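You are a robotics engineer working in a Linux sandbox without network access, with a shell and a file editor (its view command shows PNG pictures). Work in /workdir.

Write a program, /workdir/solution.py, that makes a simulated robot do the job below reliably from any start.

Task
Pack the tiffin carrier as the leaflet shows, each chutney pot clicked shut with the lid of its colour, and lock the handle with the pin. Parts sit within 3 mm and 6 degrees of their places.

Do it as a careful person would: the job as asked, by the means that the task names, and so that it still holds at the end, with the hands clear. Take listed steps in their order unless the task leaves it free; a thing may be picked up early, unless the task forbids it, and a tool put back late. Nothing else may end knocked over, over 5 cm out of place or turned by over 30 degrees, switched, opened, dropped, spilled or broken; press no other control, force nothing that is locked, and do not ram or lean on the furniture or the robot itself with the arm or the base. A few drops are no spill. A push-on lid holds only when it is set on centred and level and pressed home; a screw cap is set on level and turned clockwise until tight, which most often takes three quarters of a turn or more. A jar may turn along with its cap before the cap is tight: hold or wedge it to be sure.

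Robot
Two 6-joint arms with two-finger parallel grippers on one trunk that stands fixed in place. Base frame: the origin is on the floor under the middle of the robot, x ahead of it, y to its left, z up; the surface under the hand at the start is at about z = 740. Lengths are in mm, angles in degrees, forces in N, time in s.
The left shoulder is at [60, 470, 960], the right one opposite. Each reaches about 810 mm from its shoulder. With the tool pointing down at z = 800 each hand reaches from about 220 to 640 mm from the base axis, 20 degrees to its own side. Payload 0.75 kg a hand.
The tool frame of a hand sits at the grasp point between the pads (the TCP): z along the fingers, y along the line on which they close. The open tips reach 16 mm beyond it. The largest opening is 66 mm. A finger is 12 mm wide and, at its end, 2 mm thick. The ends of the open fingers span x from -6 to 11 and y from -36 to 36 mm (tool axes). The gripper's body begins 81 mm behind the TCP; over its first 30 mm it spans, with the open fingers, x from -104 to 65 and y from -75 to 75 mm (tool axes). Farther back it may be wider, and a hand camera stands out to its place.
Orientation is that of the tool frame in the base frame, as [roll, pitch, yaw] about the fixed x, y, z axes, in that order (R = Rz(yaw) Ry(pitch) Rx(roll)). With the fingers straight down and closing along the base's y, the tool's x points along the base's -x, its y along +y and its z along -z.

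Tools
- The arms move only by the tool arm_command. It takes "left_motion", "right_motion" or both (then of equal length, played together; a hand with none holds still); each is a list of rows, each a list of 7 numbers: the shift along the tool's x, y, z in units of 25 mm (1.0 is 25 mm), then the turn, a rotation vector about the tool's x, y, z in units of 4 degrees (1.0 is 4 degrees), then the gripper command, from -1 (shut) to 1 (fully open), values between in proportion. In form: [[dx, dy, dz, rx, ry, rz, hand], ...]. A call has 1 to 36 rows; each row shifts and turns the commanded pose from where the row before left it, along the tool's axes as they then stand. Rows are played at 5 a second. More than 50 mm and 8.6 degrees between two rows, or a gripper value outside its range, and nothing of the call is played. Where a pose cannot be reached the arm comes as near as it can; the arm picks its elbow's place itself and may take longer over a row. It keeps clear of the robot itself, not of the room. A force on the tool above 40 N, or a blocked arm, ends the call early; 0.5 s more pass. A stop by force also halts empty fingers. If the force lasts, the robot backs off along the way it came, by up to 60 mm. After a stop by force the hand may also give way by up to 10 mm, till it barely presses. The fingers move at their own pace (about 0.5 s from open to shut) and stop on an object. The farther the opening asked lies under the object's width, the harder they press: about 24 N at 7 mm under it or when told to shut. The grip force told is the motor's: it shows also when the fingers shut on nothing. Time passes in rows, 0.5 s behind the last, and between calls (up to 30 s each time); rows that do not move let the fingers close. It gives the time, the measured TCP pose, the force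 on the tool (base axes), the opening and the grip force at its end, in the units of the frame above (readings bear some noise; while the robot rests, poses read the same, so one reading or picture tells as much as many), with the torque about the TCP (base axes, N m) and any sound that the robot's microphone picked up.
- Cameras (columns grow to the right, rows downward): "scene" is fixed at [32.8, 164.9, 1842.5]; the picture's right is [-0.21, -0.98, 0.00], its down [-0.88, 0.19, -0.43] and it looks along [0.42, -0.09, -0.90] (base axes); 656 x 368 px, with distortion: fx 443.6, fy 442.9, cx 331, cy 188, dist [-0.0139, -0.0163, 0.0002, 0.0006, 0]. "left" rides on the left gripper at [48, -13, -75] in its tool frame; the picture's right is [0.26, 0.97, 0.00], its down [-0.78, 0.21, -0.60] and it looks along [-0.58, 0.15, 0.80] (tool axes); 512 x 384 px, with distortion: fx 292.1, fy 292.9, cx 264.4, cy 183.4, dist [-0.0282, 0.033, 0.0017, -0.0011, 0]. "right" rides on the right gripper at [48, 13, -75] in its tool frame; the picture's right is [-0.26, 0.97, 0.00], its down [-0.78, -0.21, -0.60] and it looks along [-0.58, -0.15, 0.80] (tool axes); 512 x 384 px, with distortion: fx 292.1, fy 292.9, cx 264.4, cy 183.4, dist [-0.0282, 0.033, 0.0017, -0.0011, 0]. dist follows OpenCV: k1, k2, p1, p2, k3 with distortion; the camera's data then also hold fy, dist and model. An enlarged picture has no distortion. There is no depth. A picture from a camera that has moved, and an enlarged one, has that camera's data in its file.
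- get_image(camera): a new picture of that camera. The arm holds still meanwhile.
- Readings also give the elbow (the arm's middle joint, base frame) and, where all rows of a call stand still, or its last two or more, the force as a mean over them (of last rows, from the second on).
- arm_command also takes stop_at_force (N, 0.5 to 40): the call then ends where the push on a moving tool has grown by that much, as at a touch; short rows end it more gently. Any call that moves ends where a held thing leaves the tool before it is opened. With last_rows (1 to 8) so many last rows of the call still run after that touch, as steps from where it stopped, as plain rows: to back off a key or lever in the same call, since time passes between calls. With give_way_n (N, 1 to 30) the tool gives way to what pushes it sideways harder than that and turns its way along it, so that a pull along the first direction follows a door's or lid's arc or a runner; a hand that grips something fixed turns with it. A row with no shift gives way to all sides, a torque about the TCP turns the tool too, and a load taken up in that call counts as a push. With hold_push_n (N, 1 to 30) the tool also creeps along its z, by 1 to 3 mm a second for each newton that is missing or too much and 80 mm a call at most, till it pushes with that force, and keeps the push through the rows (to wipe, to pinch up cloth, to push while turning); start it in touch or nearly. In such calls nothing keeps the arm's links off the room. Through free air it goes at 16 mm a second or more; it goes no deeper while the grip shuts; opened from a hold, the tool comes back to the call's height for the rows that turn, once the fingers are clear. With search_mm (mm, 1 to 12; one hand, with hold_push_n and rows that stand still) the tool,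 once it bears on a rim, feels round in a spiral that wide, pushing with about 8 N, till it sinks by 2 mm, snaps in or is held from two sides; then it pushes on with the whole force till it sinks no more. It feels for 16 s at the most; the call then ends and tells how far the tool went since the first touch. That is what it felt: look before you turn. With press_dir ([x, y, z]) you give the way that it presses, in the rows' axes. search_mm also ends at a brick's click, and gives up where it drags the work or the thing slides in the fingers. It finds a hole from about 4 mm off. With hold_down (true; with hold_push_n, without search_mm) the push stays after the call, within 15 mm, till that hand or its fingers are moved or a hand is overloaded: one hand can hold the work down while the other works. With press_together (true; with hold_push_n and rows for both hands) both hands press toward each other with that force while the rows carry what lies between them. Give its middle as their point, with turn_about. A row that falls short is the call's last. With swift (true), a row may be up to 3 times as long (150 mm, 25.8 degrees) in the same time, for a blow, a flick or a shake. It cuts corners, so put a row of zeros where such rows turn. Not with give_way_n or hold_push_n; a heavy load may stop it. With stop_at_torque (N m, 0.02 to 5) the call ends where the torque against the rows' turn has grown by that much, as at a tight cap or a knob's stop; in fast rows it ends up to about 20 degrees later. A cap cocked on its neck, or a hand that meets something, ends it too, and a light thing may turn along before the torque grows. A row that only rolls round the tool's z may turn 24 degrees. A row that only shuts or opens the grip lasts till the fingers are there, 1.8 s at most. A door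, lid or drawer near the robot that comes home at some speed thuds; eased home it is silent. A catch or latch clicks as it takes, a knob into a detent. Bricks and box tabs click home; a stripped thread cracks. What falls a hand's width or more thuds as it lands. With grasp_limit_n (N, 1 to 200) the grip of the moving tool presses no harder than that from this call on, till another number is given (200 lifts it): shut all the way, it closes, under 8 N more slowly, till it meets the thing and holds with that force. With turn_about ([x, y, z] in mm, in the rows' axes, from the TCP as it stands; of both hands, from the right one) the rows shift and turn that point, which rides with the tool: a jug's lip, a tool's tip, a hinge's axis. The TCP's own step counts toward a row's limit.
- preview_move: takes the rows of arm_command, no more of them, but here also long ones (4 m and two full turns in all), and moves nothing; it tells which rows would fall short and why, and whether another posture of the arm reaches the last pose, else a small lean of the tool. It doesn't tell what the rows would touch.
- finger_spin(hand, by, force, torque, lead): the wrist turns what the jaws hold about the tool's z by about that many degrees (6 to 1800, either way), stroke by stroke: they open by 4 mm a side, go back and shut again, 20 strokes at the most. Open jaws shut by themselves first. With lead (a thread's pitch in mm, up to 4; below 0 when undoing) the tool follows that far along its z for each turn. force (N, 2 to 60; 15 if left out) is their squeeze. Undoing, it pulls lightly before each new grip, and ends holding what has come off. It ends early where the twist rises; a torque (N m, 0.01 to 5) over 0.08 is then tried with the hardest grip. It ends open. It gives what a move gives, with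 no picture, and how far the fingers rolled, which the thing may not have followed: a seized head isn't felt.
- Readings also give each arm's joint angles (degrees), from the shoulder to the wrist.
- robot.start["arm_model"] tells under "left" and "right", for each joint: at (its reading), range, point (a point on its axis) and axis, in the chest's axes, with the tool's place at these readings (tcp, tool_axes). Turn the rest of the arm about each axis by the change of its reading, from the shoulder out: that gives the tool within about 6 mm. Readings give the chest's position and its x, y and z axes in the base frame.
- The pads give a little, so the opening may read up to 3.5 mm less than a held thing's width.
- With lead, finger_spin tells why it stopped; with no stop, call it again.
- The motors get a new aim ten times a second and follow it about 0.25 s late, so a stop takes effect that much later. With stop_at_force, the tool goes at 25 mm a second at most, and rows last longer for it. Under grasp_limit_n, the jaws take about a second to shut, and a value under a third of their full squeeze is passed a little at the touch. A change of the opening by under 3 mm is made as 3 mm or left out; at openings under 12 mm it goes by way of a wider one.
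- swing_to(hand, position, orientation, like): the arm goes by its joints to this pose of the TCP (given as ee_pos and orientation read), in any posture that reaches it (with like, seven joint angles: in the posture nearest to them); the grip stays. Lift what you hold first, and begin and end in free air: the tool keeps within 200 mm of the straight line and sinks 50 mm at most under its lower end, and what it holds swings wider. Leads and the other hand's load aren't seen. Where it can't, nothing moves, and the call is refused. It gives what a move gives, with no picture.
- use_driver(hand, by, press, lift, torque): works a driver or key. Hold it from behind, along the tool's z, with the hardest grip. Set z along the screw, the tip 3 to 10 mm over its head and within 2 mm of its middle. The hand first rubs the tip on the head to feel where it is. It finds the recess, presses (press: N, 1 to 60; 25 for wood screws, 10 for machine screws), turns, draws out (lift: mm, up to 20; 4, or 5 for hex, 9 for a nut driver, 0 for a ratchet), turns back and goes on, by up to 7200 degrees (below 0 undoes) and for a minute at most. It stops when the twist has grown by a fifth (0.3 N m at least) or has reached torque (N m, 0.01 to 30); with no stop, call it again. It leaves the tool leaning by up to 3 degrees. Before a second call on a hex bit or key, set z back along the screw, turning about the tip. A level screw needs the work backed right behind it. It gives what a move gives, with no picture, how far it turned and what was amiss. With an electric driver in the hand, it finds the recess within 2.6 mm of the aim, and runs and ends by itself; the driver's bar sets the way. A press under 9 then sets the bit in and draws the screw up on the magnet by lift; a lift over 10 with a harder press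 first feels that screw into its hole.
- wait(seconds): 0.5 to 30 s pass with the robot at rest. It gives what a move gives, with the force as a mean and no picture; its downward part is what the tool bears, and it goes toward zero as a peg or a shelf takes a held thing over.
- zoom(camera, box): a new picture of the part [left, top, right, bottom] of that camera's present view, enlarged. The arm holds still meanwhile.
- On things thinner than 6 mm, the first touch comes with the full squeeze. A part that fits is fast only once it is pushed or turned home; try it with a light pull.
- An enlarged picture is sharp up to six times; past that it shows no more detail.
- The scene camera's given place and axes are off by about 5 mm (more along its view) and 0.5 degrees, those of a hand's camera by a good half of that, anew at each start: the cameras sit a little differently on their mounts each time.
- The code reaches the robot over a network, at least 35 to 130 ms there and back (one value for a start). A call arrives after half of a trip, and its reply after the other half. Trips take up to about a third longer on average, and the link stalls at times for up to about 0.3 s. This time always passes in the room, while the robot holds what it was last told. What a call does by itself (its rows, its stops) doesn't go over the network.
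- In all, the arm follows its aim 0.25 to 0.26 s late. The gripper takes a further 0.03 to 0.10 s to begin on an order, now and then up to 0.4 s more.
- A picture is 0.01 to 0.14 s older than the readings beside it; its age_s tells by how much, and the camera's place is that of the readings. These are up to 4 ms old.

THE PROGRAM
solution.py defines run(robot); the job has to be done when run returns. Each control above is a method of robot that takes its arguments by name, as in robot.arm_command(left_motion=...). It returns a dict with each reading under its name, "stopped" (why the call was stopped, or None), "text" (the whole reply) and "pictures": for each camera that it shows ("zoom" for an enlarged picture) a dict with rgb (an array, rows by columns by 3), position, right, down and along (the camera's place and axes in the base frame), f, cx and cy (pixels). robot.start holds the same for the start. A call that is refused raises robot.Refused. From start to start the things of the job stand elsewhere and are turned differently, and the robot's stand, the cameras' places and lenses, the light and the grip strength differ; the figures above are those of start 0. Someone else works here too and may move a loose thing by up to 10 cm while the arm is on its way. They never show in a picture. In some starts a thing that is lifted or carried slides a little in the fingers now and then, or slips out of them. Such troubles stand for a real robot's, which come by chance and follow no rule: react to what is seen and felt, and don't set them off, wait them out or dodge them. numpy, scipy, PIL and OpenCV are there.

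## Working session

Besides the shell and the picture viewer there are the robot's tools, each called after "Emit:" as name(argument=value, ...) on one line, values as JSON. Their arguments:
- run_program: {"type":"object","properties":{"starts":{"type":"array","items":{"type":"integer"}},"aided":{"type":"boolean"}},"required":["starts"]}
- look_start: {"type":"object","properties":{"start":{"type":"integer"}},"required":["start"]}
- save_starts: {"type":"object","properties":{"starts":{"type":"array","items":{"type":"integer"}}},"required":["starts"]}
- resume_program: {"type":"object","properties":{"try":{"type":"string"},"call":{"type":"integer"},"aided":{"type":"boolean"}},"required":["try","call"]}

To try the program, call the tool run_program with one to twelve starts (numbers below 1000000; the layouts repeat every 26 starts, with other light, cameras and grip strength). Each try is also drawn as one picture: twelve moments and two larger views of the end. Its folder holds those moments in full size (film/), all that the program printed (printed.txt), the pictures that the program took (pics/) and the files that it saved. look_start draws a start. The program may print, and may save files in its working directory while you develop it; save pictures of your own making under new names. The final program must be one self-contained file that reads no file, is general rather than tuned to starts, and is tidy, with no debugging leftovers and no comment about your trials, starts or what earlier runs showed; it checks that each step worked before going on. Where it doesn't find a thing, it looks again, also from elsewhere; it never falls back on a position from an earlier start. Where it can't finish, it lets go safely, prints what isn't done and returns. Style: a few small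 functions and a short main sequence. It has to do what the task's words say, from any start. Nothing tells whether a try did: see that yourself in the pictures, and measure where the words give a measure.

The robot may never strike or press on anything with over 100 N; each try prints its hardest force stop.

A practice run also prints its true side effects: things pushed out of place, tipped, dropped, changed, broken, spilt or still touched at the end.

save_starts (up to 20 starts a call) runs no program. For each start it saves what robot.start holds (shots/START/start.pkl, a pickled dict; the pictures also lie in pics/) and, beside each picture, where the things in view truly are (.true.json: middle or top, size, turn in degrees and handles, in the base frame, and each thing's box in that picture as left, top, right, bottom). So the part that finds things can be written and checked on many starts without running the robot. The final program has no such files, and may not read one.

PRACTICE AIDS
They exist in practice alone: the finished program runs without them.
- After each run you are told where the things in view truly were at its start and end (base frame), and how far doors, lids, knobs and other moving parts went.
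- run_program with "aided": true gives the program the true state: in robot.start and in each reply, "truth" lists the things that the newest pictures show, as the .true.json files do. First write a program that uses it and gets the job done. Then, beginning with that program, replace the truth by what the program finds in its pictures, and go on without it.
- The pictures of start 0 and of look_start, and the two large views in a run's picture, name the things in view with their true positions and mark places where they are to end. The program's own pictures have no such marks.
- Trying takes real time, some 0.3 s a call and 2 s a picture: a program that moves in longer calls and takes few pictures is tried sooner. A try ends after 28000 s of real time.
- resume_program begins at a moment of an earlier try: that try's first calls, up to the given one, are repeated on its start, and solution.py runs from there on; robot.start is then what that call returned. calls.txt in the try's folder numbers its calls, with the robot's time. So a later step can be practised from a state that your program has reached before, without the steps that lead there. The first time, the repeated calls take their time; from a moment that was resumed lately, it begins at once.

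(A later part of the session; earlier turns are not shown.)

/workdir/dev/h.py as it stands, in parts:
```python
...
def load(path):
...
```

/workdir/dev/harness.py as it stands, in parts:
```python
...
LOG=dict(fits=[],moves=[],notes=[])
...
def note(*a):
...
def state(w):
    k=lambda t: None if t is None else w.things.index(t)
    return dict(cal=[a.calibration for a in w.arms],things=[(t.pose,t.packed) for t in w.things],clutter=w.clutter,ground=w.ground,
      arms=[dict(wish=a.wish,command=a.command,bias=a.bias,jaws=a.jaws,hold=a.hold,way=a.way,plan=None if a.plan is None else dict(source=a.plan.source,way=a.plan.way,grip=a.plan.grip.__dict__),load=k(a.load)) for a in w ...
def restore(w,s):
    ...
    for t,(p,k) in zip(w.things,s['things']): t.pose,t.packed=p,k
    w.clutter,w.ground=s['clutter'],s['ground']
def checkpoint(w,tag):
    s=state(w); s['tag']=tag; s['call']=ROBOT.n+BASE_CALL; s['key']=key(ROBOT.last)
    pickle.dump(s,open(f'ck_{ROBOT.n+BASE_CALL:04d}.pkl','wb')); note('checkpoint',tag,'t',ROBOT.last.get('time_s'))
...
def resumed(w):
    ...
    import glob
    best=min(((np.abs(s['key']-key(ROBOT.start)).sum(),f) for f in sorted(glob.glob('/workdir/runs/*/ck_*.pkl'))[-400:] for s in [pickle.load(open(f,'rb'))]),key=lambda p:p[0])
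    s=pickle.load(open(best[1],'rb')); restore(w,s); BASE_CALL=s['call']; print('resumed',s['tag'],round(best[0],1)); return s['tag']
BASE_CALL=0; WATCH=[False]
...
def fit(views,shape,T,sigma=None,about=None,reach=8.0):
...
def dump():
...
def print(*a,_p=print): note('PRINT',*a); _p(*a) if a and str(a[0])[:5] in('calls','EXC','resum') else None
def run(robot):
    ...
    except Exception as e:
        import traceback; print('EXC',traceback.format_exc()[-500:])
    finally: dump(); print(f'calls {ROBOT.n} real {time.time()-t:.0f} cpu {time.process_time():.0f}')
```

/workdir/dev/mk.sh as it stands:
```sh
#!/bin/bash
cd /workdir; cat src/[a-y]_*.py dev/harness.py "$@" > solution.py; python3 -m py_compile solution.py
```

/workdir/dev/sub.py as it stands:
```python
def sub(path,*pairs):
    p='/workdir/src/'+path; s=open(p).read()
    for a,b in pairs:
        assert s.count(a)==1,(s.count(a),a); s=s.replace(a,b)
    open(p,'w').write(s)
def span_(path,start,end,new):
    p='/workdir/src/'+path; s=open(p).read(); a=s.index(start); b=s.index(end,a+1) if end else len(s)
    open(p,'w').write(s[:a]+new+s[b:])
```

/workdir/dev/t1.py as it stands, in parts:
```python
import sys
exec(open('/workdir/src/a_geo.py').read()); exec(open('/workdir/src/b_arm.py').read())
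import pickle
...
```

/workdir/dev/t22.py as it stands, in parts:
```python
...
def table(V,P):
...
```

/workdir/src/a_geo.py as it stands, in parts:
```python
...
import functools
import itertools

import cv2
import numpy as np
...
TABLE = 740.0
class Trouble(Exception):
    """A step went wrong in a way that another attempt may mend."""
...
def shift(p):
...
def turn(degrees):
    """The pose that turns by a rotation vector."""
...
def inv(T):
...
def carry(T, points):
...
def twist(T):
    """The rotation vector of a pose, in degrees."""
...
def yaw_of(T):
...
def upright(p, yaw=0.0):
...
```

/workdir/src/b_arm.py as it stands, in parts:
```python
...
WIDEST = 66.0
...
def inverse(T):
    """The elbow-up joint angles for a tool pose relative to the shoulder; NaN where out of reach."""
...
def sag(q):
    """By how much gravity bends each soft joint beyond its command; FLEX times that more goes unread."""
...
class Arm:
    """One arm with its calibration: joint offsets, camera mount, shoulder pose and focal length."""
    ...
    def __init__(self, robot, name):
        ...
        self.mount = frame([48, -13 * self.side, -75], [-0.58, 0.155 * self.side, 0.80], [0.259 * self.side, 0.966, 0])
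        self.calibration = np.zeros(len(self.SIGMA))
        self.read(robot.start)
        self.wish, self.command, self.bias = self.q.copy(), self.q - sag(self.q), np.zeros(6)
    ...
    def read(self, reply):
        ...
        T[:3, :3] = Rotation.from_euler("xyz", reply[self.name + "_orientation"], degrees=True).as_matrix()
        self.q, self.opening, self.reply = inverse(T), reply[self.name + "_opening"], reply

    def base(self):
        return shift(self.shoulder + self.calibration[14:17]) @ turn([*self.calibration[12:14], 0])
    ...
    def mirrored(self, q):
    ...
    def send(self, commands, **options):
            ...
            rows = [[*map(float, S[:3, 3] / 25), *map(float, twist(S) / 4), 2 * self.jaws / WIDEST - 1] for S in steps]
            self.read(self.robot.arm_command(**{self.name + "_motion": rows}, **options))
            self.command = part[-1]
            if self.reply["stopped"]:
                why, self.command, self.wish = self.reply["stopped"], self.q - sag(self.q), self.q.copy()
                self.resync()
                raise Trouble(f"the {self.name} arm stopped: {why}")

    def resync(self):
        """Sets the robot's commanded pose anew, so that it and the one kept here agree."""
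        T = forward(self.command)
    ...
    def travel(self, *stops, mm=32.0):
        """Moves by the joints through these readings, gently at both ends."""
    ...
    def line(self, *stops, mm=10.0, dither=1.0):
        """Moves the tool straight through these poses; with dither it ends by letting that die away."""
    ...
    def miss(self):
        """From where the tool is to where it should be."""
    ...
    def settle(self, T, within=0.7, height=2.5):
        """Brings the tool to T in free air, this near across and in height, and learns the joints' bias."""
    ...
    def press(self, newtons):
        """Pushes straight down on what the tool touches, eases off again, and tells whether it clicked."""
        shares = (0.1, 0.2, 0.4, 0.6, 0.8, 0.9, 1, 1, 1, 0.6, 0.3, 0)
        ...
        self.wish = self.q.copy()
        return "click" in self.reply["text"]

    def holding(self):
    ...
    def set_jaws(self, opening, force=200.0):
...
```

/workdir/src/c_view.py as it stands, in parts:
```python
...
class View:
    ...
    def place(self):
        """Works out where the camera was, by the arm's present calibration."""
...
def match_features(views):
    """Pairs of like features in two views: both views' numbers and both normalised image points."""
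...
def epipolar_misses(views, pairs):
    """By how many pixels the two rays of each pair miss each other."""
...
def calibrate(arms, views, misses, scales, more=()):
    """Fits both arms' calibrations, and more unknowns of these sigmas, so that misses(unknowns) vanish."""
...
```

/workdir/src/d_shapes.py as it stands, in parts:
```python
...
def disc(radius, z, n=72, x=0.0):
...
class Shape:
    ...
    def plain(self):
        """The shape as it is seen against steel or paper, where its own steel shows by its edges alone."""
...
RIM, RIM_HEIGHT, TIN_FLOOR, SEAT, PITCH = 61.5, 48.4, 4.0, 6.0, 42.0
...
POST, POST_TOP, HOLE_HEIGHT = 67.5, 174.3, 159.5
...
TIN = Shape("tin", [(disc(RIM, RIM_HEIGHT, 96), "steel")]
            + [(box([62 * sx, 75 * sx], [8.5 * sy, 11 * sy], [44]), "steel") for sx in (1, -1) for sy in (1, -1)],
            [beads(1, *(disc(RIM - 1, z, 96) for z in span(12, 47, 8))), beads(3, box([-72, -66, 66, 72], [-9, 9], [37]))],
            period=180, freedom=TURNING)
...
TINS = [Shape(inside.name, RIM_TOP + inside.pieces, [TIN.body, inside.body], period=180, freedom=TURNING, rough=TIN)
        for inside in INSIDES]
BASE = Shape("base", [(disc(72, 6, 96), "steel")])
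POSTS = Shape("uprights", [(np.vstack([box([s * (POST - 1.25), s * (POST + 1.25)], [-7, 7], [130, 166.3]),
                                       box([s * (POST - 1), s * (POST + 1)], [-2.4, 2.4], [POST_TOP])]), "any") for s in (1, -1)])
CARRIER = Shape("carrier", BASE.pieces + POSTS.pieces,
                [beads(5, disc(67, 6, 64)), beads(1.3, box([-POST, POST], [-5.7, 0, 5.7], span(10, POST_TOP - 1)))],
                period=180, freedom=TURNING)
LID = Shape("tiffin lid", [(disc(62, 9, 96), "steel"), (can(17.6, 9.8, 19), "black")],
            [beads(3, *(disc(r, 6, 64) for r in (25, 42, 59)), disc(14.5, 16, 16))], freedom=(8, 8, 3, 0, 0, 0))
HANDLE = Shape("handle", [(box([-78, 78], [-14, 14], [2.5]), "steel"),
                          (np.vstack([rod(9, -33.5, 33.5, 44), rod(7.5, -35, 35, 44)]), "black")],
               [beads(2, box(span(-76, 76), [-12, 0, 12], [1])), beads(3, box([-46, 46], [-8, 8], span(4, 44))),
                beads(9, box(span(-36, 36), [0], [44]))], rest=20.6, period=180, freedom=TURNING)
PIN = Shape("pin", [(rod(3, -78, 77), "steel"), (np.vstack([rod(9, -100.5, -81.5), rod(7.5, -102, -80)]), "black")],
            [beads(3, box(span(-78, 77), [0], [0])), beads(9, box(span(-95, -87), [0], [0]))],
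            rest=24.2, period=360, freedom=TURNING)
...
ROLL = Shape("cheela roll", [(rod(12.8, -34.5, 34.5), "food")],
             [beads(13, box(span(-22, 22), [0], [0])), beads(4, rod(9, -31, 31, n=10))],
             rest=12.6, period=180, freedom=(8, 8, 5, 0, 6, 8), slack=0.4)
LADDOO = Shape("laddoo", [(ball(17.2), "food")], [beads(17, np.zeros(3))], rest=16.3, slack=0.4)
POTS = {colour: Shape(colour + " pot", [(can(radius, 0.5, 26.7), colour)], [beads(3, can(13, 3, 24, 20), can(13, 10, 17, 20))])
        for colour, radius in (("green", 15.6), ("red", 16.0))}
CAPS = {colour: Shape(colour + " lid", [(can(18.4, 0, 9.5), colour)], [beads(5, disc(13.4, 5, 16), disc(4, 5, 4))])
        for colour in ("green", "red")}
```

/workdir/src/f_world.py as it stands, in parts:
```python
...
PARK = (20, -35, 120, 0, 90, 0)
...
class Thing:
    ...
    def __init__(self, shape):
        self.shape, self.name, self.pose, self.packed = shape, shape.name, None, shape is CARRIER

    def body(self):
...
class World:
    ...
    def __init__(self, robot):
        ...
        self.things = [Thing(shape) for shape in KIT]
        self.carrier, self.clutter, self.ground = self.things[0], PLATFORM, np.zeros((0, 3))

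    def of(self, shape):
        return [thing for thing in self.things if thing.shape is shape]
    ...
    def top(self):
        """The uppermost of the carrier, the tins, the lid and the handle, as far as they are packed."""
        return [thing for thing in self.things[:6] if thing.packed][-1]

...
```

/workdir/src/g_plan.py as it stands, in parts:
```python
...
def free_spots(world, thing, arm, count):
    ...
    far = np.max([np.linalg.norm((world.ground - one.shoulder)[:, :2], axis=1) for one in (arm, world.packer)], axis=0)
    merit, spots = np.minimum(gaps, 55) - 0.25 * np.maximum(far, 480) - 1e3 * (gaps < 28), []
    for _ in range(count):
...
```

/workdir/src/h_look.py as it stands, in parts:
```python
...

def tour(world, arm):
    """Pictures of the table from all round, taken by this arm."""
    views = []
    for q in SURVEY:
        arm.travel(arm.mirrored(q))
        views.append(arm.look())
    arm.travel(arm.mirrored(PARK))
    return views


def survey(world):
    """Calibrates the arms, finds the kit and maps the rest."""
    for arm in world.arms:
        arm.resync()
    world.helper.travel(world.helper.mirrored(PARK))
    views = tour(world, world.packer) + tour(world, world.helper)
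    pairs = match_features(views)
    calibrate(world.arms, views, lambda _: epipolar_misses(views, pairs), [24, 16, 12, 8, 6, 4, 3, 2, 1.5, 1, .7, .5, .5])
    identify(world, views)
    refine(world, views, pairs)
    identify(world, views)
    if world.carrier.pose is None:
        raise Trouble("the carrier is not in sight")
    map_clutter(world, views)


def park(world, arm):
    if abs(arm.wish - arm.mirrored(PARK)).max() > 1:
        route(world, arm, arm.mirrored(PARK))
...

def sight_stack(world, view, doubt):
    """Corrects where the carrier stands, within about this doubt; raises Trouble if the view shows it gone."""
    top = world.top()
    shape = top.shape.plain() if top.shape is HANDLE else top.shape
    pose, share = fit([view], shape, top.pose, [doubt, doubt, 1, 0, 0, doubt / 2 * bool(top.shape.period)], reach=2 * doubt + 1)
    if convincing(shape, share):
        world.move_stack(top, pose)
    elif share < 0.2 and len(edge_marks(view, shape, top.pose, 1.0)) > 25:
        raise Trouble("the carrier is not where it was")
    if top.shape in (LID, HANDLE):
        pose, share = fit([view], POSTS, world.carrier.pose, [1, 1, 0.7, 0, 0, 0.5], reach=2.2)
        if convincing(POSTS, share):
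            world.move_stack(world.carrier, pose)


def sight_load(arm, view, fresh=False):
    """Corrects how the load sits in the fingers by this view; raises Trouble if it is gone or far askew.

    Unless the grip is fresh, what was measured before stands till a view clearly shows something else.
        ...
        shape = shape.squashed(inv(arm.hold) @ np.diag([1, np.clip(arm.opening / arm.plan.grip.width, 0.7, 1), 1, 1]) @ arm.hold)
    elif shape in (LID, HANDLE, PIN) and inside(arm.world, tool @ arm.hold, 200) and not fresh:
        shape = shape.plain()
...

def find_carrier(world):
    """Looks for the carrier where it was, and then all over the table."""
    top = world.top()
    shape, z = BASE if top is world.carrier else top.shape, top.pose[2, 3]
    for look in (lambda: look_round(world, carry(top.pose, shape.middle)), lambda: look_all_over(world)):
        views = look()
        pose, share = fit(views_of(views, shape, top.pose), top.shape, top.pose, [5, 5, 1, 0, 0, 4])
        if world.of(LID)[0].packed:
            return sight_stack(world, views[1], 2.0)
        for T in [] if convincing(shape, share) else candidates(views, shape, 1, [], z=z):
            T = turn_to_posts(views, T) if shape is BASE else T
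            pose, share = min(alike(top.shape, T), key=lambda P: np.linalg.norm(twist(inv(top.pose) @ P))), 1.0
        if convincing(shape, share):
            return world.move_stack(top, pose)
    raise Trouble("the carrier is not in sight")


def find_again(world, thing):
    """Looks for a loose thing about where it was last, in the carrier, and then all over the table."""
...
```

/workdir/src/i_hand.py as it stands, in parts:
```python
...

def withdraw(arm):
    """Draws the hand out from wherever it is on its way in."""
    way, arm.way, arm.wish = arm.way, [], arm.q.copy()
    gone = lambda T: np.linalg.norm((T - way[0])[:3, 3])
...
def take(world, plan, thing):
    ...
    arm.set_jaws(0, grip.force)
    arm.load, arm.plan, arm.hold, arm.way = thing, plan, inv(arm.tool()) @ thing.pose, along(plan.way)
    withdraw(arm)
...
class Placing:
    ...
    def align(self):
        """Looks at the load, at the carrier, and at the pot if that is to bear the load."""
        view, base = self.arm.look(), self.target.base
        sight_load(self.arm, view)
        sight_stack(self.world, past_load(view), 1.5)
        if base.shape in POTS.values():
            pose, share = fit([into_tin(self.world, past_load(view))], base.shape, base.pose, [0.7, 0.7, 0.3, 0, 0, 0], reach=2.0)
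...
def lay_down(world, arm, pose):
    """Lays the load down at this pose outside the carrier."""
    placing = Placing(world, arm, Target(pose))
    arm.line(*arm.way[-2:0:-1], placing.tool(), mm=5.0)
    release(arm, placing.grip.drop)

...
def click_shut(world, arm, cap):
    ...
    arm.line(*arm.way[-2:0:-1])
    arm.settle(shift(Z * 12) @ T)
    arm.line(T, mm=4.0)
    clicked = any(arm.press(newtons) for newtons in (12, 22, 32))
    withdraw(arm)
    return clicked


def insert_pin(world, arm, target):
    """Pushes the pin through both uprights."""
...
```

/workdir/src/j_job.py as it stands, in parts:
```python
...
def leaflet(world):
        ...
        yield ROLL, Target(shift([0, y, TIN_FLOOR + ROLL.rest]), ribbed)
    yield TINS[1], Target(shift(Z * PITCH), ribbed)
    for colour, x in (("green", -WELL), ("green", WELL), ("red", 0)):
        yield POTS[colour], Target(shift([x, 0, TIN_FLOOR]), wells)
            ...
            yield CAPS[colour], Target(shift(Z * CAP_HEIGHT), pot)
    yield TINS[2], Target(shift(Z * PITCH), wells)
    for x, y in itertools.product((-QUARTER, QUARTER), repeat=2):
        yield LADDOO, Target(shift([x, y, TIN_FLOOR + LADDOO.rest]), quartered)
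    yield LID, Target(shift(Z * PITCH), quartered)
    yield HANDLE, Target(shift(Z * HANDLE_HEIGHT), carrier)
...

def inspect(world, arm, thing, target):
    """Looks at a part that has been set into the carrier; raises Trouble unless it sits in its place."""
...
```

View /workdir/tmp/a.png

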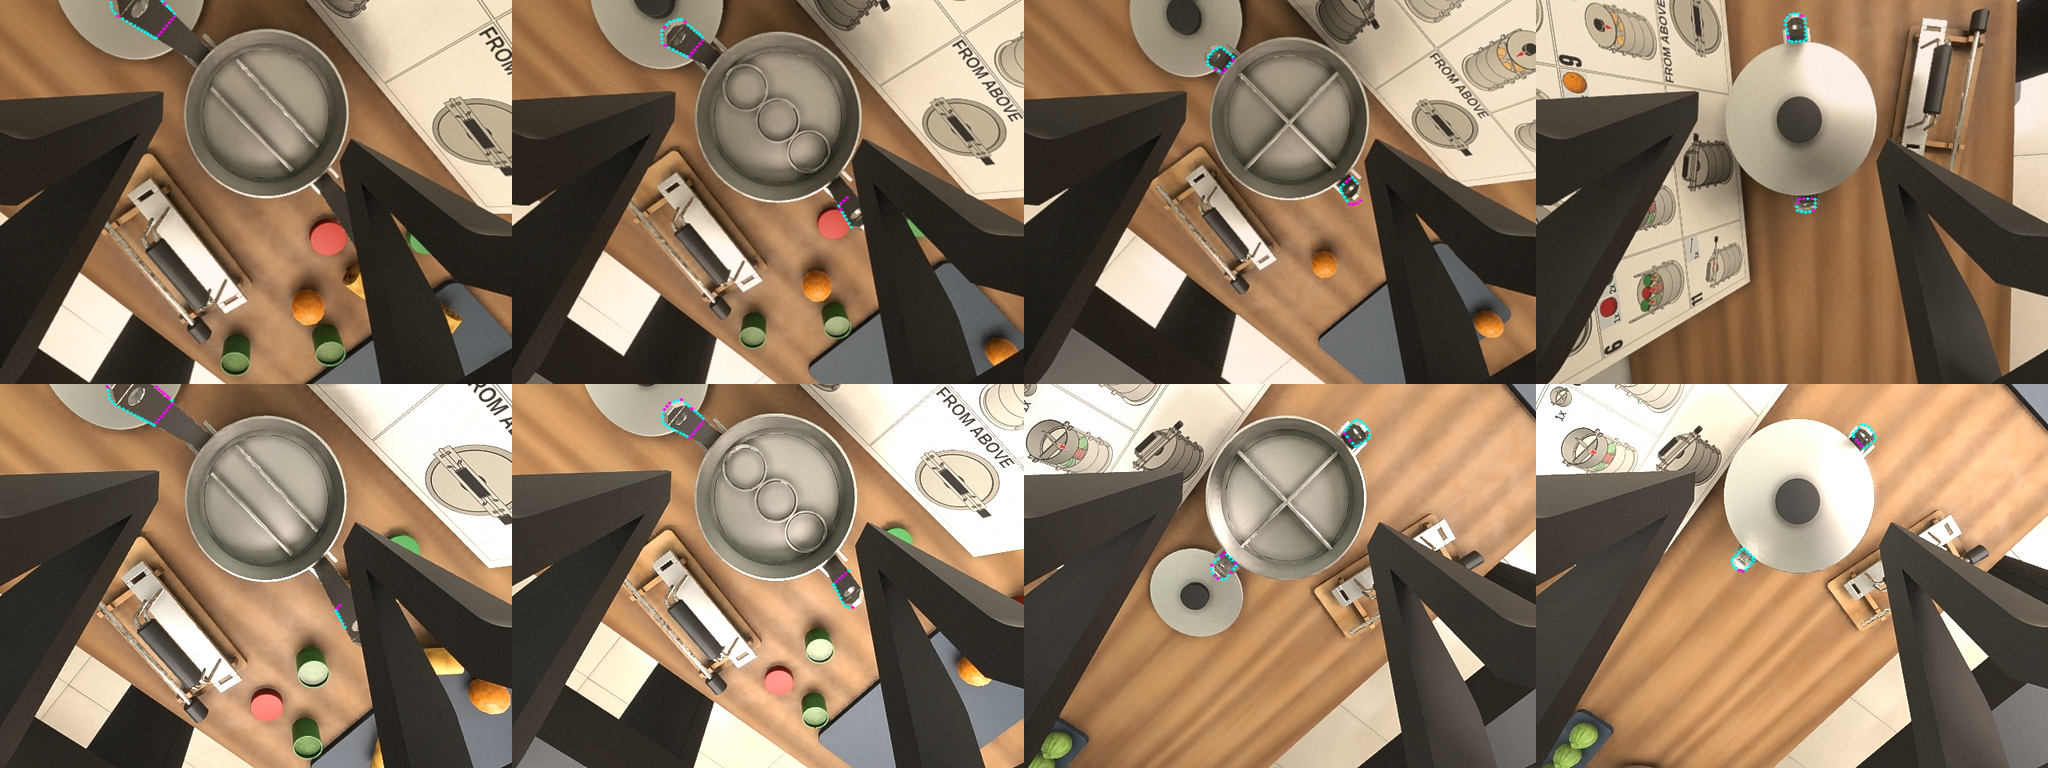

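```bash
cd /workdir && python3 - <<'E'
import sys; sys.path.insert(0,'dev')
from sub import *
sub('b_arm.py',
('''        self.calibration = np.zeros(len(self.SIGMA))
''','''        self.calibration, self.snapped = np.zeros(len(self.SIGMA)), False
'''),
('''        self.q, self.opening, self.reply = inverse(T), reply[self.name + "_opening"], reply
''','''        self.q, self.opening, self.reply = inverse(T), reply[self.name + "_opening"], reply
        self.snapped |= bool(re.search("heard.*(snap|click)", reply["text"]))
'''),
('''            self.read(self.robot.arm_command(**{self.name + "_motion": rows}, **options))
            self.command = part[-1]
            if self.reply["stopped"]:
                why, self.command, self.wish = self.reply["stopped"], self.q - sag(self.q), self.q.copy()
                self.resync()
''','''            try:
                self.read(self.robot.arm_command(**{self.name + "_motion": rows}, **options))
                self.command, why = part[-1], self.reply["stopped"]
            except self.robot.Refused as refusal:
                why = refusal
            if why is not None:
                self.command, self.wish = self.q - sag(self.q), self.q.copy()
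                self.resync()
'''),
('''        """Pushes straight down on what the tool touches, eases off again, and tells whether it clicked."""''',
 '''        """Pushes straight down on what the tool touches, and eases off again."""'''),
('''        return "click" in self.reply["text"]
''',''))
sub('a_geo.py',('import itertools\n','import itertools\nimport re\n'))
sub('f_world.py',
('''        self.shape, self.name, self.pose, self.packed = shape, shape.name, None, shape is CARRIER
''','''        self.shape, self.name, self.pose, self.packed, self.troubles = shape, shape.name, None, shape is CARRIER, 0
'''),
('''        """The uppermost of the carrier, the tins, the lid and the handle, as far as they are packed."""
        return [thing for thing in self.things[:6] if thing.packed][-1]''',
'''        """The uppermost of the carrier, the tins and their lid, as far as they are packed."""
        return [thing for thing in self.things[:5] if thing.packed][-1]'''),
('''self.things[0], PLATFORM, np.zeros((0, 3))
''','''self.things[0], PLATFORM, np.zeros((0, 3))
        self.swerves = itertools.cycle([0, 0, 5, 5, -5, -5])
'''))
span_('h_look.py','def tour','def park','''def tour(world, arm):
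    """Pictures of the table from all round, taken by this arm; each tour goes a little otherwise."""
    views, swerve = [], next(world.swerves) * np.array([1, 0, 0, 0, 0, 2])
    for q in SURVEY:
        arm.travel(arm.mirrored(q + swerve))
        views.append(arm.look())
    arm.travel(arm.mirrored(PARK))
    return views


def survey(world):
    """Calibrates the arms, finds the kit and maps the rest."""
    for arm in world.arms:
        arm.resync()
    world.helper.travel(world.helper.mirrored(PARK))
    for _ in range(3):
        views = tour(world, world.packer) + tour(world, world.helper)
        pairs = match_features(views)
        calibrate(world.arms, views, lambda _: epipolar_misses(views, pairs), [24, 16, 12, 8, 6, 4, 3, 2, 1.5, 1, .7, .5, .5])
        identify(world, views)
        if world.carrier.pose is not None:
            refine(world, views, pairs)
            identify(world, views)
            return map_clutter(world, views)
    raise Trouble("the carrier is not in sight")


''')
span_('h_look.py','def sight_stack','def sight_load','''def sight_stack(world, view, doubt):
    """Corrects where the carrier stands, within about this doubt; raises Trouble if the view shows it gone."""
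    top, shape = world.top(), world.top().shape
    pose, share = fit([view], shape, top.pose, [doubt, doubt, 1, 0, 0, doubt / 2 * bool(shape.period)], reach=2 * doubt + 1)
    if convincing(shape, share):
        world.move_stack(top, pose)
    elif share < 0.2 and len(edge_marks(view, shape, top.pose, 1.0)) > 25:
        raise Trouble("the carrier is not where it was")


def sight_posts(world, view):
    """Corrects, by a view from above, how the uprights stand to what is stacked between them."""
    pose, share = fit([view], POSTS, world.carrier.pose, [0.3, 1.5, 0, 0, 0, 0.7], reach=2.2)
    if share > 0.55:
        world.carrier.pose = pose


''')
sub('h_look.py',(' and inside(arm.world, tool @ arm.hold, 200) and not fresh',' and not fresh'))
span_('h_look.py','def find_carrier','def find_again','''def find_carrier(world):
    """Looks for the carrier where it was, and then all over the table."""
    top = world.top()
    shape = BASE if top is world.carrier else top.shape
    for look in (lambda: look_round(world, carry(top.pose, shape.middle)), lambda: look_all_over(world)):
        views = look()
        pose, share = fit(views_of(views, shape, top.pose), top.shape, top.pose, [5, 5, 1, 0, 0, 4 * bool(top.shape.period)])
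        if convincing(shape, share) and not far_apart(top.pose, pose, 4, 3):
            return world.move_stack(top, pose)
        for T in [pose] if convincing(shape, share) else candidates(views, shape, 1, [], z=top.pose[2, 3]):
            if not shape.period:
                T = upright(T[:3, 3], yaw_of(turn_to_posts(views, upright([*T[:2, 3], TABLE])) @ inv(world.carrier.pose) @ top.pose))
            return world.move_stack(top, min(T, T @ turn(Z * 180), key=lambda P: np.linalg.norm(twist(inv(top.pose) @ P))))
    raise Trouble("the carrier is not in sight")


''')
span_('h_look.py','def find_again',None,'''def find_in_carrier(world, thing, views, last):
    """The pose of a thing that lies in or on the carrier, if these views show it there."""
    shape, top = thing.shape, world.top()
    settled = lambda T: fit(views, shape.plain() if shape in (HANDLE, PIN) else shape, T, [3, 3, 4, 6, 6, 6], reach=5.0)
    others = [carry(one.pose, one.shape.middle) for one in world.things[7:] if one.packed and one.pose[2, 3] > top.pose[2, 3]]
    options = [settled(last)] if last is not None and inside(world, last) else []
    floor = TIN_FLOOR + shape.rest if shape.size < 45 else SEAT if top is world.carrier else PITCH
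    for height in () if shape in (HANDLE, PIN) else (floor, floor + 12, floor + 24):
        area = top.pose[:2, 3] - 50, top.pose[:2, 3] + 50
        options += [settled(T) for T in candidates(views, shape, 1, others * (shape.size < 45), area, top.pose[2, 3] + height)]
    fresh = [(T, share) for T, share in options if convincing(shape, share - 0.1) and T[2, 3] > top.pose[2, 3] + 1
             and all(np.linalg.norm(carry(T, shape.middle) - other) > 10 for other in others)]
    return max(fresh, key=lambda pair: pair[1])[0] if fresh else None


def find_again(world, thing):
    """Looks for a loose thing about where it was last, in the carrier, and then all over the table."""
    last, thing.pose = thing.pose, None
    if last is not None and not inside(world, last, 110):
        identify(world, look_round(world, np.r_[last[:2, 3], TABLE]))
    if thing.pose is None:
        views = look_round(world, carry(world.top().pose, TIN.middle))
        thing.pose = find_in_carrier(world, thing, views, last)
        identify(world, views)
    if thing.pose is None:
        identify(world, look_all_over(world))
''')
sub('i_hand.py',
('''    withdraw(arm)
    sight_load(arm, arm.look())
''','''    withdraw(arm)
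    sight_load(arm, arm.look(), fresh=not packed or thing.shape.size < 45)
'''),
('''        """Looks at the load, at the carrier, and at the pot if that is to bear the load."""
        view, base = self.arm.look(), self.target.base
        sight_load(self.arm, view)
        sight_stack(self.world, past_load(view), 1.5)
        if base.shape in POTS.values():''','''        """Looks at the load and, where it comes from above, at the carrier and at the pot that is to bear it."""
        view, base = self.arm.look(), self.target.base
        sight_load(self.arm, view)
        if base and self.arm.load.shape is not PIN:
            sight_stack(self.world, past_load(view), 1.5)
        if base and base.shape in POTS.values():'''),
('''    placing = Placing(world, arm, Target(pose))
''','''    placing = Placing(world, arm, Target(pose))
    placing.align()
'''),
('''    arm.settle(shift(Z * 12) @ T)
    arm.line(T, mm=4.0)
    clicked = any(arm.press(newtons) for newtons in (12, 22, 32))
    withdraw(arm)
    return clicked
''','''    for newtons in (14, 22, 29, 35):
        arm.settle(shift(Z * 12) @ T)
        arm.line(T, mm=4.0)
        arm.press(newtons)
        if arm.snapped:
            return withdraw(arm)
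    raise Trouble(f"the {cap.name} does not click shut")
'''))
span_('i_hand.py','def insert_pin',None,'''def thread(arm, T, tip, ahead, stroke, lever):
    """Pushes the pin's tip from the tool pose T through the hole before it, and gives the pose at the end.

    Where the tip bears, it is drawn back and swung aside about a point that lies this lever behind it.
    """
    pivot = shift(tip - lever * ahead)
    for up, aside, _ in np.vstack([0 * Z, disc(2.5, 0, 6)[[0, 3, 1, 4, 2, 5]], disc(5, 0, 10)]):
        swing = np.degrees(np.cross(ahead, up * Z + aside * np.cross(Z, ahead)) / lever)
        start = pivot @ turn(swing) @ inv(pivot) @ T
        arm.settle(start, 0.8, 0.8)
        arm.line(shift(stroke * ahead) @ start, mm=4.0)
        if arm.miss() @ ahead < 3.5:
            return shift(stroke * ahead) @ start
    raise Trouble("the pin does not find its hole")


def insert_pin(world, arm, target):
    """Pushes the pin through both uprights till its knob is about to touch."""
    placing = Placing(world, arm, target)
    placing.align()
    ahead, middle = target.pose()[:3, 0], target.pose()[:3, 3]
    T = thread(arm, placing.tool(-154 * ahead), middle - POST * ahead, ahead, 18, 400)
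    T = shift(117 * ahead) @ T
    arm.line(T, mm=5.0)
    T = thread(arm, T, middle + POST * ahead, ahead, 18, 2 * POST)
    arm.line(shift(2 * ahead) @ T)
    arm.way = [arm.tool() @ shift(-Z * back) for back in (0, 20, 50)]
    release(arm)
''')
span_('j_job.py','    yield TINS[1]','    for colour, x','    yield TINS[1], Target(shift(Z * (SEAT + PITCH)), carrier)\n')
sub('j_job.py',('Target(shift(Z * PITCH), wells)','Target(shift(Z * (SEAT + 2 * PITCH)), carrier)'),
('Target(shift(Z * PITCH), quartered)','Target(shift(Z * (SEAT + 3 * PITCH)), carrier)'))
span_('j_job.py','def inspect',None,'''def misfit(thing, target):
    """How far a thing is from its place: 1 is as far as is let pass."""
    shape, off = thing.shape, inv(target.pose()) @ thing.pose
    cosines = [abs(off[0, 0])] * bool(shape.period) + [off[2, 2]] * (shape not in (ROLL, LADDOO, PIN))
    return max(np.hypot(*off[:2, 3]) / 2.6, abs(off[2, 3]) / 3.5, np.degrees(np.arccos(min([1.0, *cosines]))) / 4.5)


def inspect(world, arm, thing, target):
    """Measures from above how a part sits in the carrier; raises Trouble if it is not about in its place."""
    shape, stacked = thing.shape, thing.shape in (*TINS, LID)
    view = look_at(world, arm, carry(target.pose(), shape.middle), 240)
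    if not stacked:
        sight_stack(world, view, 3.0)
    pose, share = fit([into_tin(world, view) if shape.size < 45 else view], shape.plain() if shape in (HANDLE, PIN) else shape,
                      target.pose(), [4, 4, 3, 3, 3, 3 * bool(shape.period)], reach=7.0)
    if not convincing(shape, share):
        raise Trouble(f"the {thing.name} is not to be seen in its place")
    thing.pose = pose
    if stacked and misfit(thing, target) < 2:
        world.move_stack(world.carrier, shift((pose - target.pose())[:3, 3] * [1, 1, 0]) @ world.carrier.pose)
        sight_posts(world, view)


def move(world, thing, target):
    """Makes the next move of a thing: into its place, or to a spot where it can be taken better. Gives the arm."""
    plan = plan_for(world, thing, goal := target.pose())
    arm = plan.arm
    park(world, world.helper if arm is world.packer else world.packer)
    if thing.shape is PIN:
        sight_stack(world, look_at(world, arm, carry(world.top().pose, LID.middle), 240), 3.0)
    take(world, plan, thing)
    if plan.target is goal:
        (insert_pin if thing.shape is PIN else put)(world, arm, target)
        thing.pose = target.pose()
    else:
        lay_down(world, arm, plan.target)
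        arm.set_jaws(WIDEST)
        sight(arm.look(), thing)
    return arm


def finish(world, arm, thing, target):
    """Checks a part that lies in its place, and clicks it shut if it is a pot's lid."""
    shut, leeway = thing.shape in CAPS.values(), 1 + 0.2 * thing.troubles
    inspect(world, arm, thing, target)
    if shut and not arm.snapped and misfit(thing, target) < 1.5 * leeway:
        click_shut(world, arm, thing)
        inspect(world, arm, thing, target)
    if not (arm.snapped if shut else misfit(thing, target) < leeway):
        raise Trouble(f"the {thing.name} does not sit well in its place")
    thing.pose, thing.packed = upright([*thing.pose[:2, 3], target.pose()[2, 3]], yaw_of(thing.pose)), True


def empty_hand(world, arm):
    """Draws the hand out, and lays what it holds back where it was taken, or else on a free spot."""
    for attempt in range(4):
        try:
            if arm.load and not arm.holding():
                arm.load.pose, arm.load = arm.tool() @ arm.hold, None
            withdraw(arm)
            if arm.load:
                back = attempt < 2 and not inside(world, arm.plan.source)
                spots = [] if back else free_spots(world, arm.load, arm, attempt + 1)
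                lay_down(world, arm, spots[-1] if spots else arm.plan.source)
            return
        except Trouble as why:
            print(why)


def next_part(world, shape):
    """The loose part of this kind to go on with: one that is in the carrier, else the easiest to get."""
    return min((thing for thing in world.of(shape) if not thing.packed), key=lambda thing: (
        np.inf if thing.pose is None else -1 if inside(world, thing.pose)
        else 300 * thing.troubles + np.linalg.norm(thing.pose[:3, 3] - world.packer.shoulder)))


def pack(world, shape, target):
    """Brings one part of this kind into its place; after trouble it looks again and tries anew."""
    world.packer.snapped, lost = False, None
    for _ in range(14):
        arm, thing = world.packer, lost or next_part(world, shape)
        try:
            if lost or thing.pose is None:
                find_carrier(world)
                find_again(world, thing)
                lost, thing = None, next_part(world, shape)
            if thing.pose is None:
                raise Trouble(f"the {thing.name} is not in sight")
            if not arm.snapped and misfit(thing, target) > 1 + 0.2 * thing.troubles:
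                arm = move(world, thing, target)
            if inside(world, thing.pose):
                park(world, world.helper if arm is world.packer else world.packer)
                return finish(world, arm, thing, target)
        except Trouble as why:
            print(why)
            lost, thing.troubles = thing, thing.troubles + 1
            for arm in world.arms:
                empty_hand(world, arm)
            if thing.troubles > 5 or any(arm.load for arm in world.arms):
                break
    raise Trouble(f"the {shape.name} could not be packed")


def run(robot):
    world = World(robot)
    try:
        survey(world)
        for shape, target in leaflet(world):
            pack(world, shape, target)
    except Trouble as why:
        print(f"Stopped: {why}. Not packed:", ", ".join(thing.name for thing in world.things if not thing.packed))
    else:
        print("The carrier is packed and its handle is locked.")
    for arm in world.arms:
        try:
            park(world, arm)
        except Trouble as why:
            print(why)
''')
E
python3 dev/t13.py 1 2
```

```text
start 1 [513. 187.] 82s ribt: l0.05 l0 t0 d0 | cheo: l0.15 l-20 t-8 d1>326,400 l0.78 l-8 t0 d14 | cheo: r0.09 l0 t0 d1>332,-26 l0.80 l0 t0 d14 | cheo: r0.07 l-10 t0 d1>308,-44 l0.59 l0 t18 d12 | thrt: l0.05 l0 t0 d0 | grep: l0.18 l20 t0 d0 | grep: l0.20 l20 t0 d0 | redp: r0.12 l-15 t0 d0>296,22 l0.05 l-5 t0 d0 | grel: l1.03 l45 t0 d0>296,658 l0.31 l20 t0 d0 | grel: l0.46 l35 t0 d0 | redl: l0.13 l5 t0 d0 | quat: l0.05 l0 t0 d0 | ladd: l0.40 l-10 t0 d4 | ladd: r0.08 l-5 t0 d1>296,22 l0.35 l-10 t0 d4 | ladd: r0.08 l-5 t0 d1>296,22 l0.36 l-10 t0 d4 | ladd: r0.10 l0 t0 d1>296,22 l0.35 l-10 t0 d4 | tifl: l0.05 l-5 t0 d0 | hand: l0.06 l-5 t10 d0 | pinp: r0.23 l15 t0 d0
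start 2 [487.  78.] 67s ribt: l0.05 l0 t0 d0 | cheo: r0.12 l0 t8 d1>416,-14 l0.84 l8 t0 d14 | cheo: r0.09 l0 t8 d1>416,-14 l0.90 l-8 t0 d14 | cheo: r0.15 l-20 t0 d1>416,-14 l0.60 l0 t18 d12 | thrt: l0.06 l0 t0 d0 | grep: l0.18 l20 t0 d0 | grep: l0.33 l15 t0 d0 | redp: r0.15 l-20 t0 d0>284,-50 l0.08 l5 t0 d0 | grel: r0.15 l0 t0 d0>326,-80 l0.26 l20 t0 d0 | grel: r0.23 l-20 t0 d0>326,-80 l0.36 l15 t0 d0 | redl: r0.12 l0 t0 d0>296,-74 l0.19 l5 t0 d0 | quat: l0.05 l0 t0 d0 | ladd: r0.11 l-10 t0 d1>326,-80 l0.44 l15 t0 d7 | ladd: r0.07 l-5 t0 d1>296,-74 l0.42 l-10 t0 d4 | ladd: r0.07 l-5 t0 d1>296,-74 l0.45 l-15 t0 d7 | ladd: r0.13 l-5 t-20 d1>296,-74 l0.46 l-5 t8 d7 | tifl: l0.08 l-10 t0 d0 | hand: l0.08 l5 t10 d0 | pinp: r0.13 l15 t0 d0
```

```bash
cd /workdir && python3 - <<'E'
import sys; sys.path.insert(0,'dev')
from sub import *
sub('f_world.py',
('''        self.shape, self.name, self.pose, self.packed, self.troubles = shape, shape.name, None, shape is CARRIER, 0
''','''        self.shape, self.name, self.pose, self.home = shape, shape.name, None, None
        self.packed, self.troubles = shape is CARRIER, 0
'''))
sub('g_plan.py',('merit, spots = np.minimum(gaps, 55) -','merit, spots = np.minimum(gaps, max(55, thing.shape.size + 15)) -'))
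sub('h_look.py',
('''    shape = BASE if top is world.carrier else top.shape
''','''    shape = BASE if top is world.carrier else top.shape
    loose = [thing.pose[:3, 3] for thing in world.things if not thing.packed and thing.pose is not None and not inside(world, thing.pose)]
'''),
('candidates(views, shape, 1, [], z=top.pose[2, 3])','candidates(views, shape, 1, loose, z=top.pose[2, 3])'))
sub('i_hand.py',
('''    arm.load, arm.plan, arm.hold, arm.way = thing''','''    thing.home = thing.home if packed else thing.pose
    arm.load, arm.plan, arm.hold, arm.way = thing'''))
span_('j_job.py','def finish','def next_part','''def seated(world, thing, target):
    """Whether a part is in its place, a pot's lid with a click; each trouble with it widens what is let pass."""
    return misfit(thing, target) < 1 + 0.2 * thing.troubles and (world.packer.snapped or thing.shape not in CAPS.values())


def finish(world, arm, thing, target):
    """Checks a part that lies in the carrier, and clicks it shut if it is a pot's lid."""
    inspect(world, arm, thing, target)
    if thing.shape in CAPS.values() and not arm.snapped and misfit(thing, target) < 2:
        click_shut(world, arm, thing)
        inspect(world, arm, thing, target)
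    if not seated(world, thing, target):
        raise Trouble(f"the {thing.name} does not sit well in its place")
    thing.pose, thing.packed = upright([*thing.pose[:2, 3], target.pose()[2, 3]], yaw_of(thing.pose)), True


def empty_hand(world, arm):
    """Draws the hand out, and lays what it holds back where it came from, or else on a free spot."""
    for attempt in range(5):
        try:
            if arm.load and not arm.holding():
                arm.load.pose, arm.load = arm.tool() @ arm.hold, None
            withdraw(arm)
            if arm.load:
                spots = free_spots(world, arm.load, arm, attempt) if attempt > 1 or arm.load.home is None else []
                lay_down(world, arm, [arm.load.home, *spots][-1])
            return
        except Trouble as why:
            print(why)


''')
sub('j_job.py',
('''                find_carrier(world)
                find_again(world, thing)
''','''                find_again(world, thing)
                if thing.pose is None or shape.size < 45 or not inside(world, thing.pose):
                    find_carrier(world)
'''),
('''            if not arm.snapped and misfit(thing, target) > 1 + 0.2 * thing.troubles:''','''            if not seated(world, thing, target):'''),
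('''free_spots(world, arm.load, arm, attempt) if attempt > 1 or arm.load.home is None else []''','''free_spots(world, arm.load, arm, attempt) if attempt > 1 else []'''))
sub('i_hand.py',('thing.home = thing.home if packed else thing.pose','thing.home = thing.home if packed and thing.home is not None else thing.pose'))
E
(python3 dev/t13.py 0 4 5 > tmp/p1.txt 2>&1 &) ; python3 dev/t13.py 8 10 11; sleep 20; cat tmp/p1.txt
```

```text
start 8 [480. 243.] 57s ribt: l0.05 l0 t0 d0 | cheo: l0.97 l0 t30 d12 | cheo: l1.23 l-6 t36 d14 | cheo: r0.53 l-30 t-8 d1>398,82 l0.60 l0 t-18 d12 | thrt: l0.05 l0 t0 d0 | grep: l0.20 l20 t0 d0 | grep: l0.19 l20 t0 d0 | redp: l0.04 l-5 t0 d0 | grel: l0.24 l20 t0 d0 | grel: l0.27 l20 t0 d0 | redl: r0.44 l35 t0 d0>302,76 l0.13 l0 t0 d0 | quat: l0.06 l0 t0 d0 | ladd: l0.40 l-10 t0 d4 | ladd: l0.48 l-20 t0 d7 | ladd: l0.65 l-30 t0 d7 | ladd: r0.11 l5 t0 d1>302,76 l0.34 l-10 t0 d4 | tifl: l0.04 l-5 t0 d0 | hand: l0.05 l-5 t10 d0 | pinp: l0.27 l15 t0 d0
start 10 [522. 237.] 67s ribt: l0.05 l0 t0 d0 | cheo: FAIL | cheo: r0.09 l0 t-8 d1>338,28 l0.79 l0 t0 d14 | cheo: r0.09 l0 t0 d1>338,28 l0.58 l0 t18 d12 | thrt: l0.05 l0 t0 d0 | grep: l0.18 l20 t0 d0 | grep: l0.20 l20 t0 d0 | redp: l0.04 l-5 t0 d0 | grel: l0.25 l20 t0 d0 | grel: l0.86 l20 t0 d0 | redl: l0.12 l5 t0 d0 | quat: l0.53 l-25 t0 d0 | ladd: l0.51 l-20 t0 d7 | ladd: r0.12 l-5 t-20 d1>344,82 l0.35 l-10 t0 d4 | ladd: r0.15 l5 t-20 d1>344,82 l0.35 l-10 t0 d4 | ladd: FAIL | tifl: l0.05 l-5 t0 d0 | hand: l0.05 l-5 t10 d0 | pinp: l0.57 l0 t0 d0
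start 11 [544. 153.] 68s ribt: l0.06 l0 t0 d0 | cheo: r0.08 l0 t0 d1>326,22 l0.79 l0 t0 d14 | cheo: r0.08 l0 t0 d1>326,22 l0.94 l-16 t0 d14 | cheo: r0.08 l0 t0 d1>356,-20 l0.58 l0 t18 d12 | thrt: l0.05 l0 t0 d0 | grep: l0.21 l20 t0 d0 | grep: l0.32 l-30 t0 d0 | redp: r0.06 l0 t0 d0>338,-2 l0.07 l5 t0 d0 | grel: FAIL | grel: r0.30 l-30 t0 d0>338,-2 l0.35 l15 t0 d0 | redl: r0.19 l10 t0 d0>338,-2 l0.17 l5 t0 d0 | quat: l0.56 l-25 t0 d0 | ladd: l0.44 l15 t0 d7 | ladd: r0.16 l-14 t20 d1>338,-2 l0.41 l-10 t0 d4 | ladd: r0.08 l-5 t0 d1>338,-2 l0.43 l-15 t0 d7 | ladd: r0.21 l-23 t20 d1>338,-2 l0.44 l-5 t8 d7 | tifl: l0.09 l10 t0 d0 | hand: l0.09 l5 t10 d0 | pinp: r0.19 l15 t0 d0
start 0 [538.  83.] 46s ribt: l0.16 l-5 t0 d0 | cheo: r0.08 l-10 t0 d1>338,-74 l0.94 l-16 t0 d14 | cheo: r0.18 l0 t-24 d1>374,-122 l1.22 l0 t30 d12 | cheo: r0.30 l-19 t-16 d1>338,-74 l0.60 l0 t18 d12 | thrt: l0.16 l-5 t0 d0 | grep: l0.31 l-30 t0 d0 | grep: r0.04 l-5 t0 d0>320,-56 l0.98 l5 t0 d0 | redp: l0.29 l15 t0 d0 | grel: r0.28 l-30 t0 d0>338,-74 l0.37 l25 t0 d0 | grel: r0.18 l-15 t0 d0>320,-56 l0.88 l5 t0 d0 | redl: r0.15 l0 t0 d0>320,-56 l0.24 l10 t0 d0 | quat: l0.18 l-5 t0 d0 | ladd: l0.55 l20 t0 d7 | ladd: r0.07 l-5 t0 d1>320,-56 l0.52 l-20 t-8 d7 | ladd: r0.08 l-5 t0 d1>320,-56 l0.60 l-20 t0 d7 | ladd: r0.07 l-5 t0 d1>320,-56 l0.62 l5 t8 d7 | tifl: l0.13 l-20 t0 d0 | hand: l0.12 l9 t20 d0 | pinp: r0.14 l15 t0 d0
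start 4 [556.  79.] 71s ribt: l0.25 l-10 t0 d0 | cheo: r0.14 l-20 t8 d1>470,4 l0.99 l16 t0 d14 | cheo: r0.23 l-30 t0 d1>470,4 r0.18 l-20 t0 d1>470,4 r0.18 l-20 t0 d1>470,4 r0.18 l-20 t0 d1>470,4 | cheo: r0.09 l0 t-8 d1>422,-68 l0.81 l0 t24 d17 | thrt: l0.25 l-10 t0 d0 | grep: l0.29 l-30 t0 d0 | grep: r0.04 l-5 t0 d0>332,-68 r0.04 l-5 t0 d0>332,-68 r0.04 l-5 t0 d0>332,-68 r0.04 l-5 t0 d0>332,-68 | redp: r0.41 l40 t0 d0>332,-68 l0.32 l15 t0 d0 | grel: FAIL | grel: r0.23 l-25 t0 d0>380,-92 l0.40 l30 t0 d0 | redl: r0.17 l-15 t0 d0>350,-86 l0.35 l15 t0 d0 | quat: l0.26 l-10 t0 d0 | ladd: r0.08 l-5 t0 d1>350,-86 l0.58 l25 t0 d7 | ladd: r0.07 l-5 t0 d1>350,-86 l0.62 l-25 t-8 d7 | ladd: r0.07 l-5 t0 d1>350,-86 l0.70 l-25 t0 d7 | ladd: r0.07 l-5 t0 d1>350,-86 l1.11 l10 t8 d7 | tifl: l0.15 l-20 t0 d0 | hand: l0.15 l-14 t-20 d0 | pinp: r0.14 l15 t0 d0
start 5 [502. 127.] 83s ribt: l0.05 l0 t0 d0 | cheo: r0.23 l0 t24 d1>422,40 l0.79 l0 t0 d14 | cheo: l1.19 l0 t42 d16 | cheo: r0.16 l-10 t8 d1>452,22 l0.59 l0 t18 d12 | thrt: l0.05 l0 t0 d0 | grep: l0.18 l20 t0 d0 | grep: l0.22 l20 t0 d0 | redp: r0.10 l-10 t0 d0>284,-2 l0.05 l0 t0 d0 | grel: r0.36 l30 t0 d0>410,-2 l0.30 l20 t0 d0 | grel: r0.20 l15 t0 d0>410,-2 l0.26 l20 t0 d0 | redl: l0.10 l0 t0 d0 | quat: l0.07 l0 t0 d0 | ladd: r0.08 l-5 t0 d1>332,-38 l0.43 l15 t0 d7 | ladd: r0.08 l0 t0 d1>284,-8 l0.37 l-10 t0 d4 | ladd: r0.25 l-28 t20 d1>284,-8 l0.37 l-10 t0 d4 | ladd: r0.07 l-5 t0 d1>284,-8 l0.36 l-10 t0 d4 | tifl: l0.06 l5 t0 d0 | hand: l0.06 l0 t10 d0 | pinp: r0.15 l15 t0 d0
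```

```bash
cd /workdir && cat > dev/e1.py <<'E'
_plan_for=plan_for
def plan_for(w,th,target):
    p=_plan_for(w,th,target); G=p.grip.pose
    note('PLAN',th.name,p.arm.name,p.risk,f'l{np.degrees(np.arcsin(-G[2,0])):.0f} t{np.degrees(np.arcsin(G[2,1])):.0f} d{p.grip.drop:.0f}',th.pose[:3,3],'->',p.target[:3,3]); return p
_press=Arm.press
def press(self,n):
    T=self.tool(); _press(self,n); note('  press',n,self.snapped,(self.tool()-T)[:3,3])
Arm.press=press
_lower=lower
def lower(arm,T,brink,play,along):
    n=ROBOT.n
    try: _lower(arm,T,brink,play,along)
    finally: note('  lower calls',ROBOT.n-n,(arm.tool()-T)[:3,3])
_thread=thread
def thread(arm,*a):
    n=ROBOT.n
    try: return _thread(arm,*a)
    finally: note('  thread calls',ROBOT.n-n,[m['miss'].round(1).tolist() for m in LOG['moves'] if m['n']>n+BASE_CALL][-12:])
_nearer=nearer
def nearer(w,a): d=_nearer(w,a); note('  nearer',d); return d
_take=take
def take(w,plan,th): _take(w,plan,th); plan.arm.resync(); checkpoint(w,'holding '+th.name)
_find_again=find_again
def find_again(w,th):
    _find_again(w,th); note('FOUND',th.name,None if th.pose is None else th.pose[:3,3],[(t['centre'],t['tilt']) for t in ROBOT.last.get('truth') or [] if tname(th) in t['name']])
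def tname(th): return {'green pot':'green chutney pot','red pot':'red chutney pot','green lid':'green','red lid':'red','three-well tin':'three well'}.get(th.name,th.name)
_inspect=inspect
def inspect(w,arm,th,tg):
    n=len(LOG['fits'])
    try: _inspect(w,arm,th,tg)
    finally:
        T=ROBOT.last.get('truth') or []; C=[t for t in T if t['name']=='tiffin carrier']; tr=[]
        for t in T if C else []:
            d=carry(inv(upright([*C[0]['centre'][:2],740],C[0]['yaw']%180)),t['centre'])
            if np.linalg.norm(d-carry(inv(w.carrier.pose)@tg.pose(),th.shape.middle))<15 and tname(th) in t['name']: tr.append((d.round().tolist(),(t['yaw']-C[0]['yaw']+90)%180-90 if th.shape.period else '',t['tilt']))
        for f in LOG['fits'][n:]:
            if f['name']==th.name and th.pose is not None: off=inv(tg.pose())@th.pose; note('SEEN',th.name,off[:3,3],twist(off),f['share'],'misfit',misfit(th,tg),tr)
def experiment(w,tag):
    if not tag: survey(w); checkpoint(w,'survey'); note('MISSING',[t.name for t in w.things if t.pose is None])
    WATCH[0]=True; done=sum(t.packed for t in w.things)-1
    for k,(shape,tg) in enumerate(leaflet(w)):
        if k<done: continue
        for a in w.arms:
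            if a.load:
                th=a.load; (insert_pin if shape is PIN else put)(w,a,tg); th.pose=tg.pose(); finish(w,a,th,tg); break
        else: pack(w,shape,tg)
        w.packer.resync(); checkpoint(w,shape.name); dump()
    for a in w.arms: park(w,a)
    note('DONE',ROBOT.last.get('time_s'))
E
python3 - <<'E'
s=open('/workdir/dev/harness.py').read()
s=s.replace("clutter=w.clutter,ground=w.ground,\n","clutter=w.clutter,ground=w.ground,homes=[t.home for t in w.things],\n")
s=s.replace("    w.clutter,w.ground=s['clutter'],s['ground']\n","    w.clutter,w.ground=s['clutter'],s['ground']\n    for t,h in zip(w.things,s.get('homes',[])): t.home=h\n")
s=s.replace("sorted(glob.glob('/workdir/runs/*/ck_*.pkl'))[-400:]","sorted(glob.glob('/workdir/runs/*/ck_*.pkl'))[-1500:]")
s=s.replace("import traceback; print('EXC',traceback.format_exc()[-500:])","import traceback; print('EXC',e if isinstance(e,Trouble) else traceback.format_exc()[-500:])")
open('/workdir/dev/harness.py','w').write(s)
E
dev/mk.sh dev/e1.py && cp -r src bak/v5 && df -h /workdir | tail -1 && du -sh runs && du -sh runs/019_start1/* | sort -h | tail -4; free -g | head -2; python3 -c "
import pickle; s=pickle.load(open('/workdir/shots/0/start.pkl','rb')); print('text' in s)"
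```

```text
/dev/vda        252G  3.2G   78G   4% /
1.8G	runs
1.4M	runs/019_start1/film.png
2.9M	runs/019_start1/film
69M	runs/019_start1/pics
223M	runs/019_start1/log.pkl
               total        used        free      shared  buff/cache   available
Mem:               3           0           3           0           0           3
True
```

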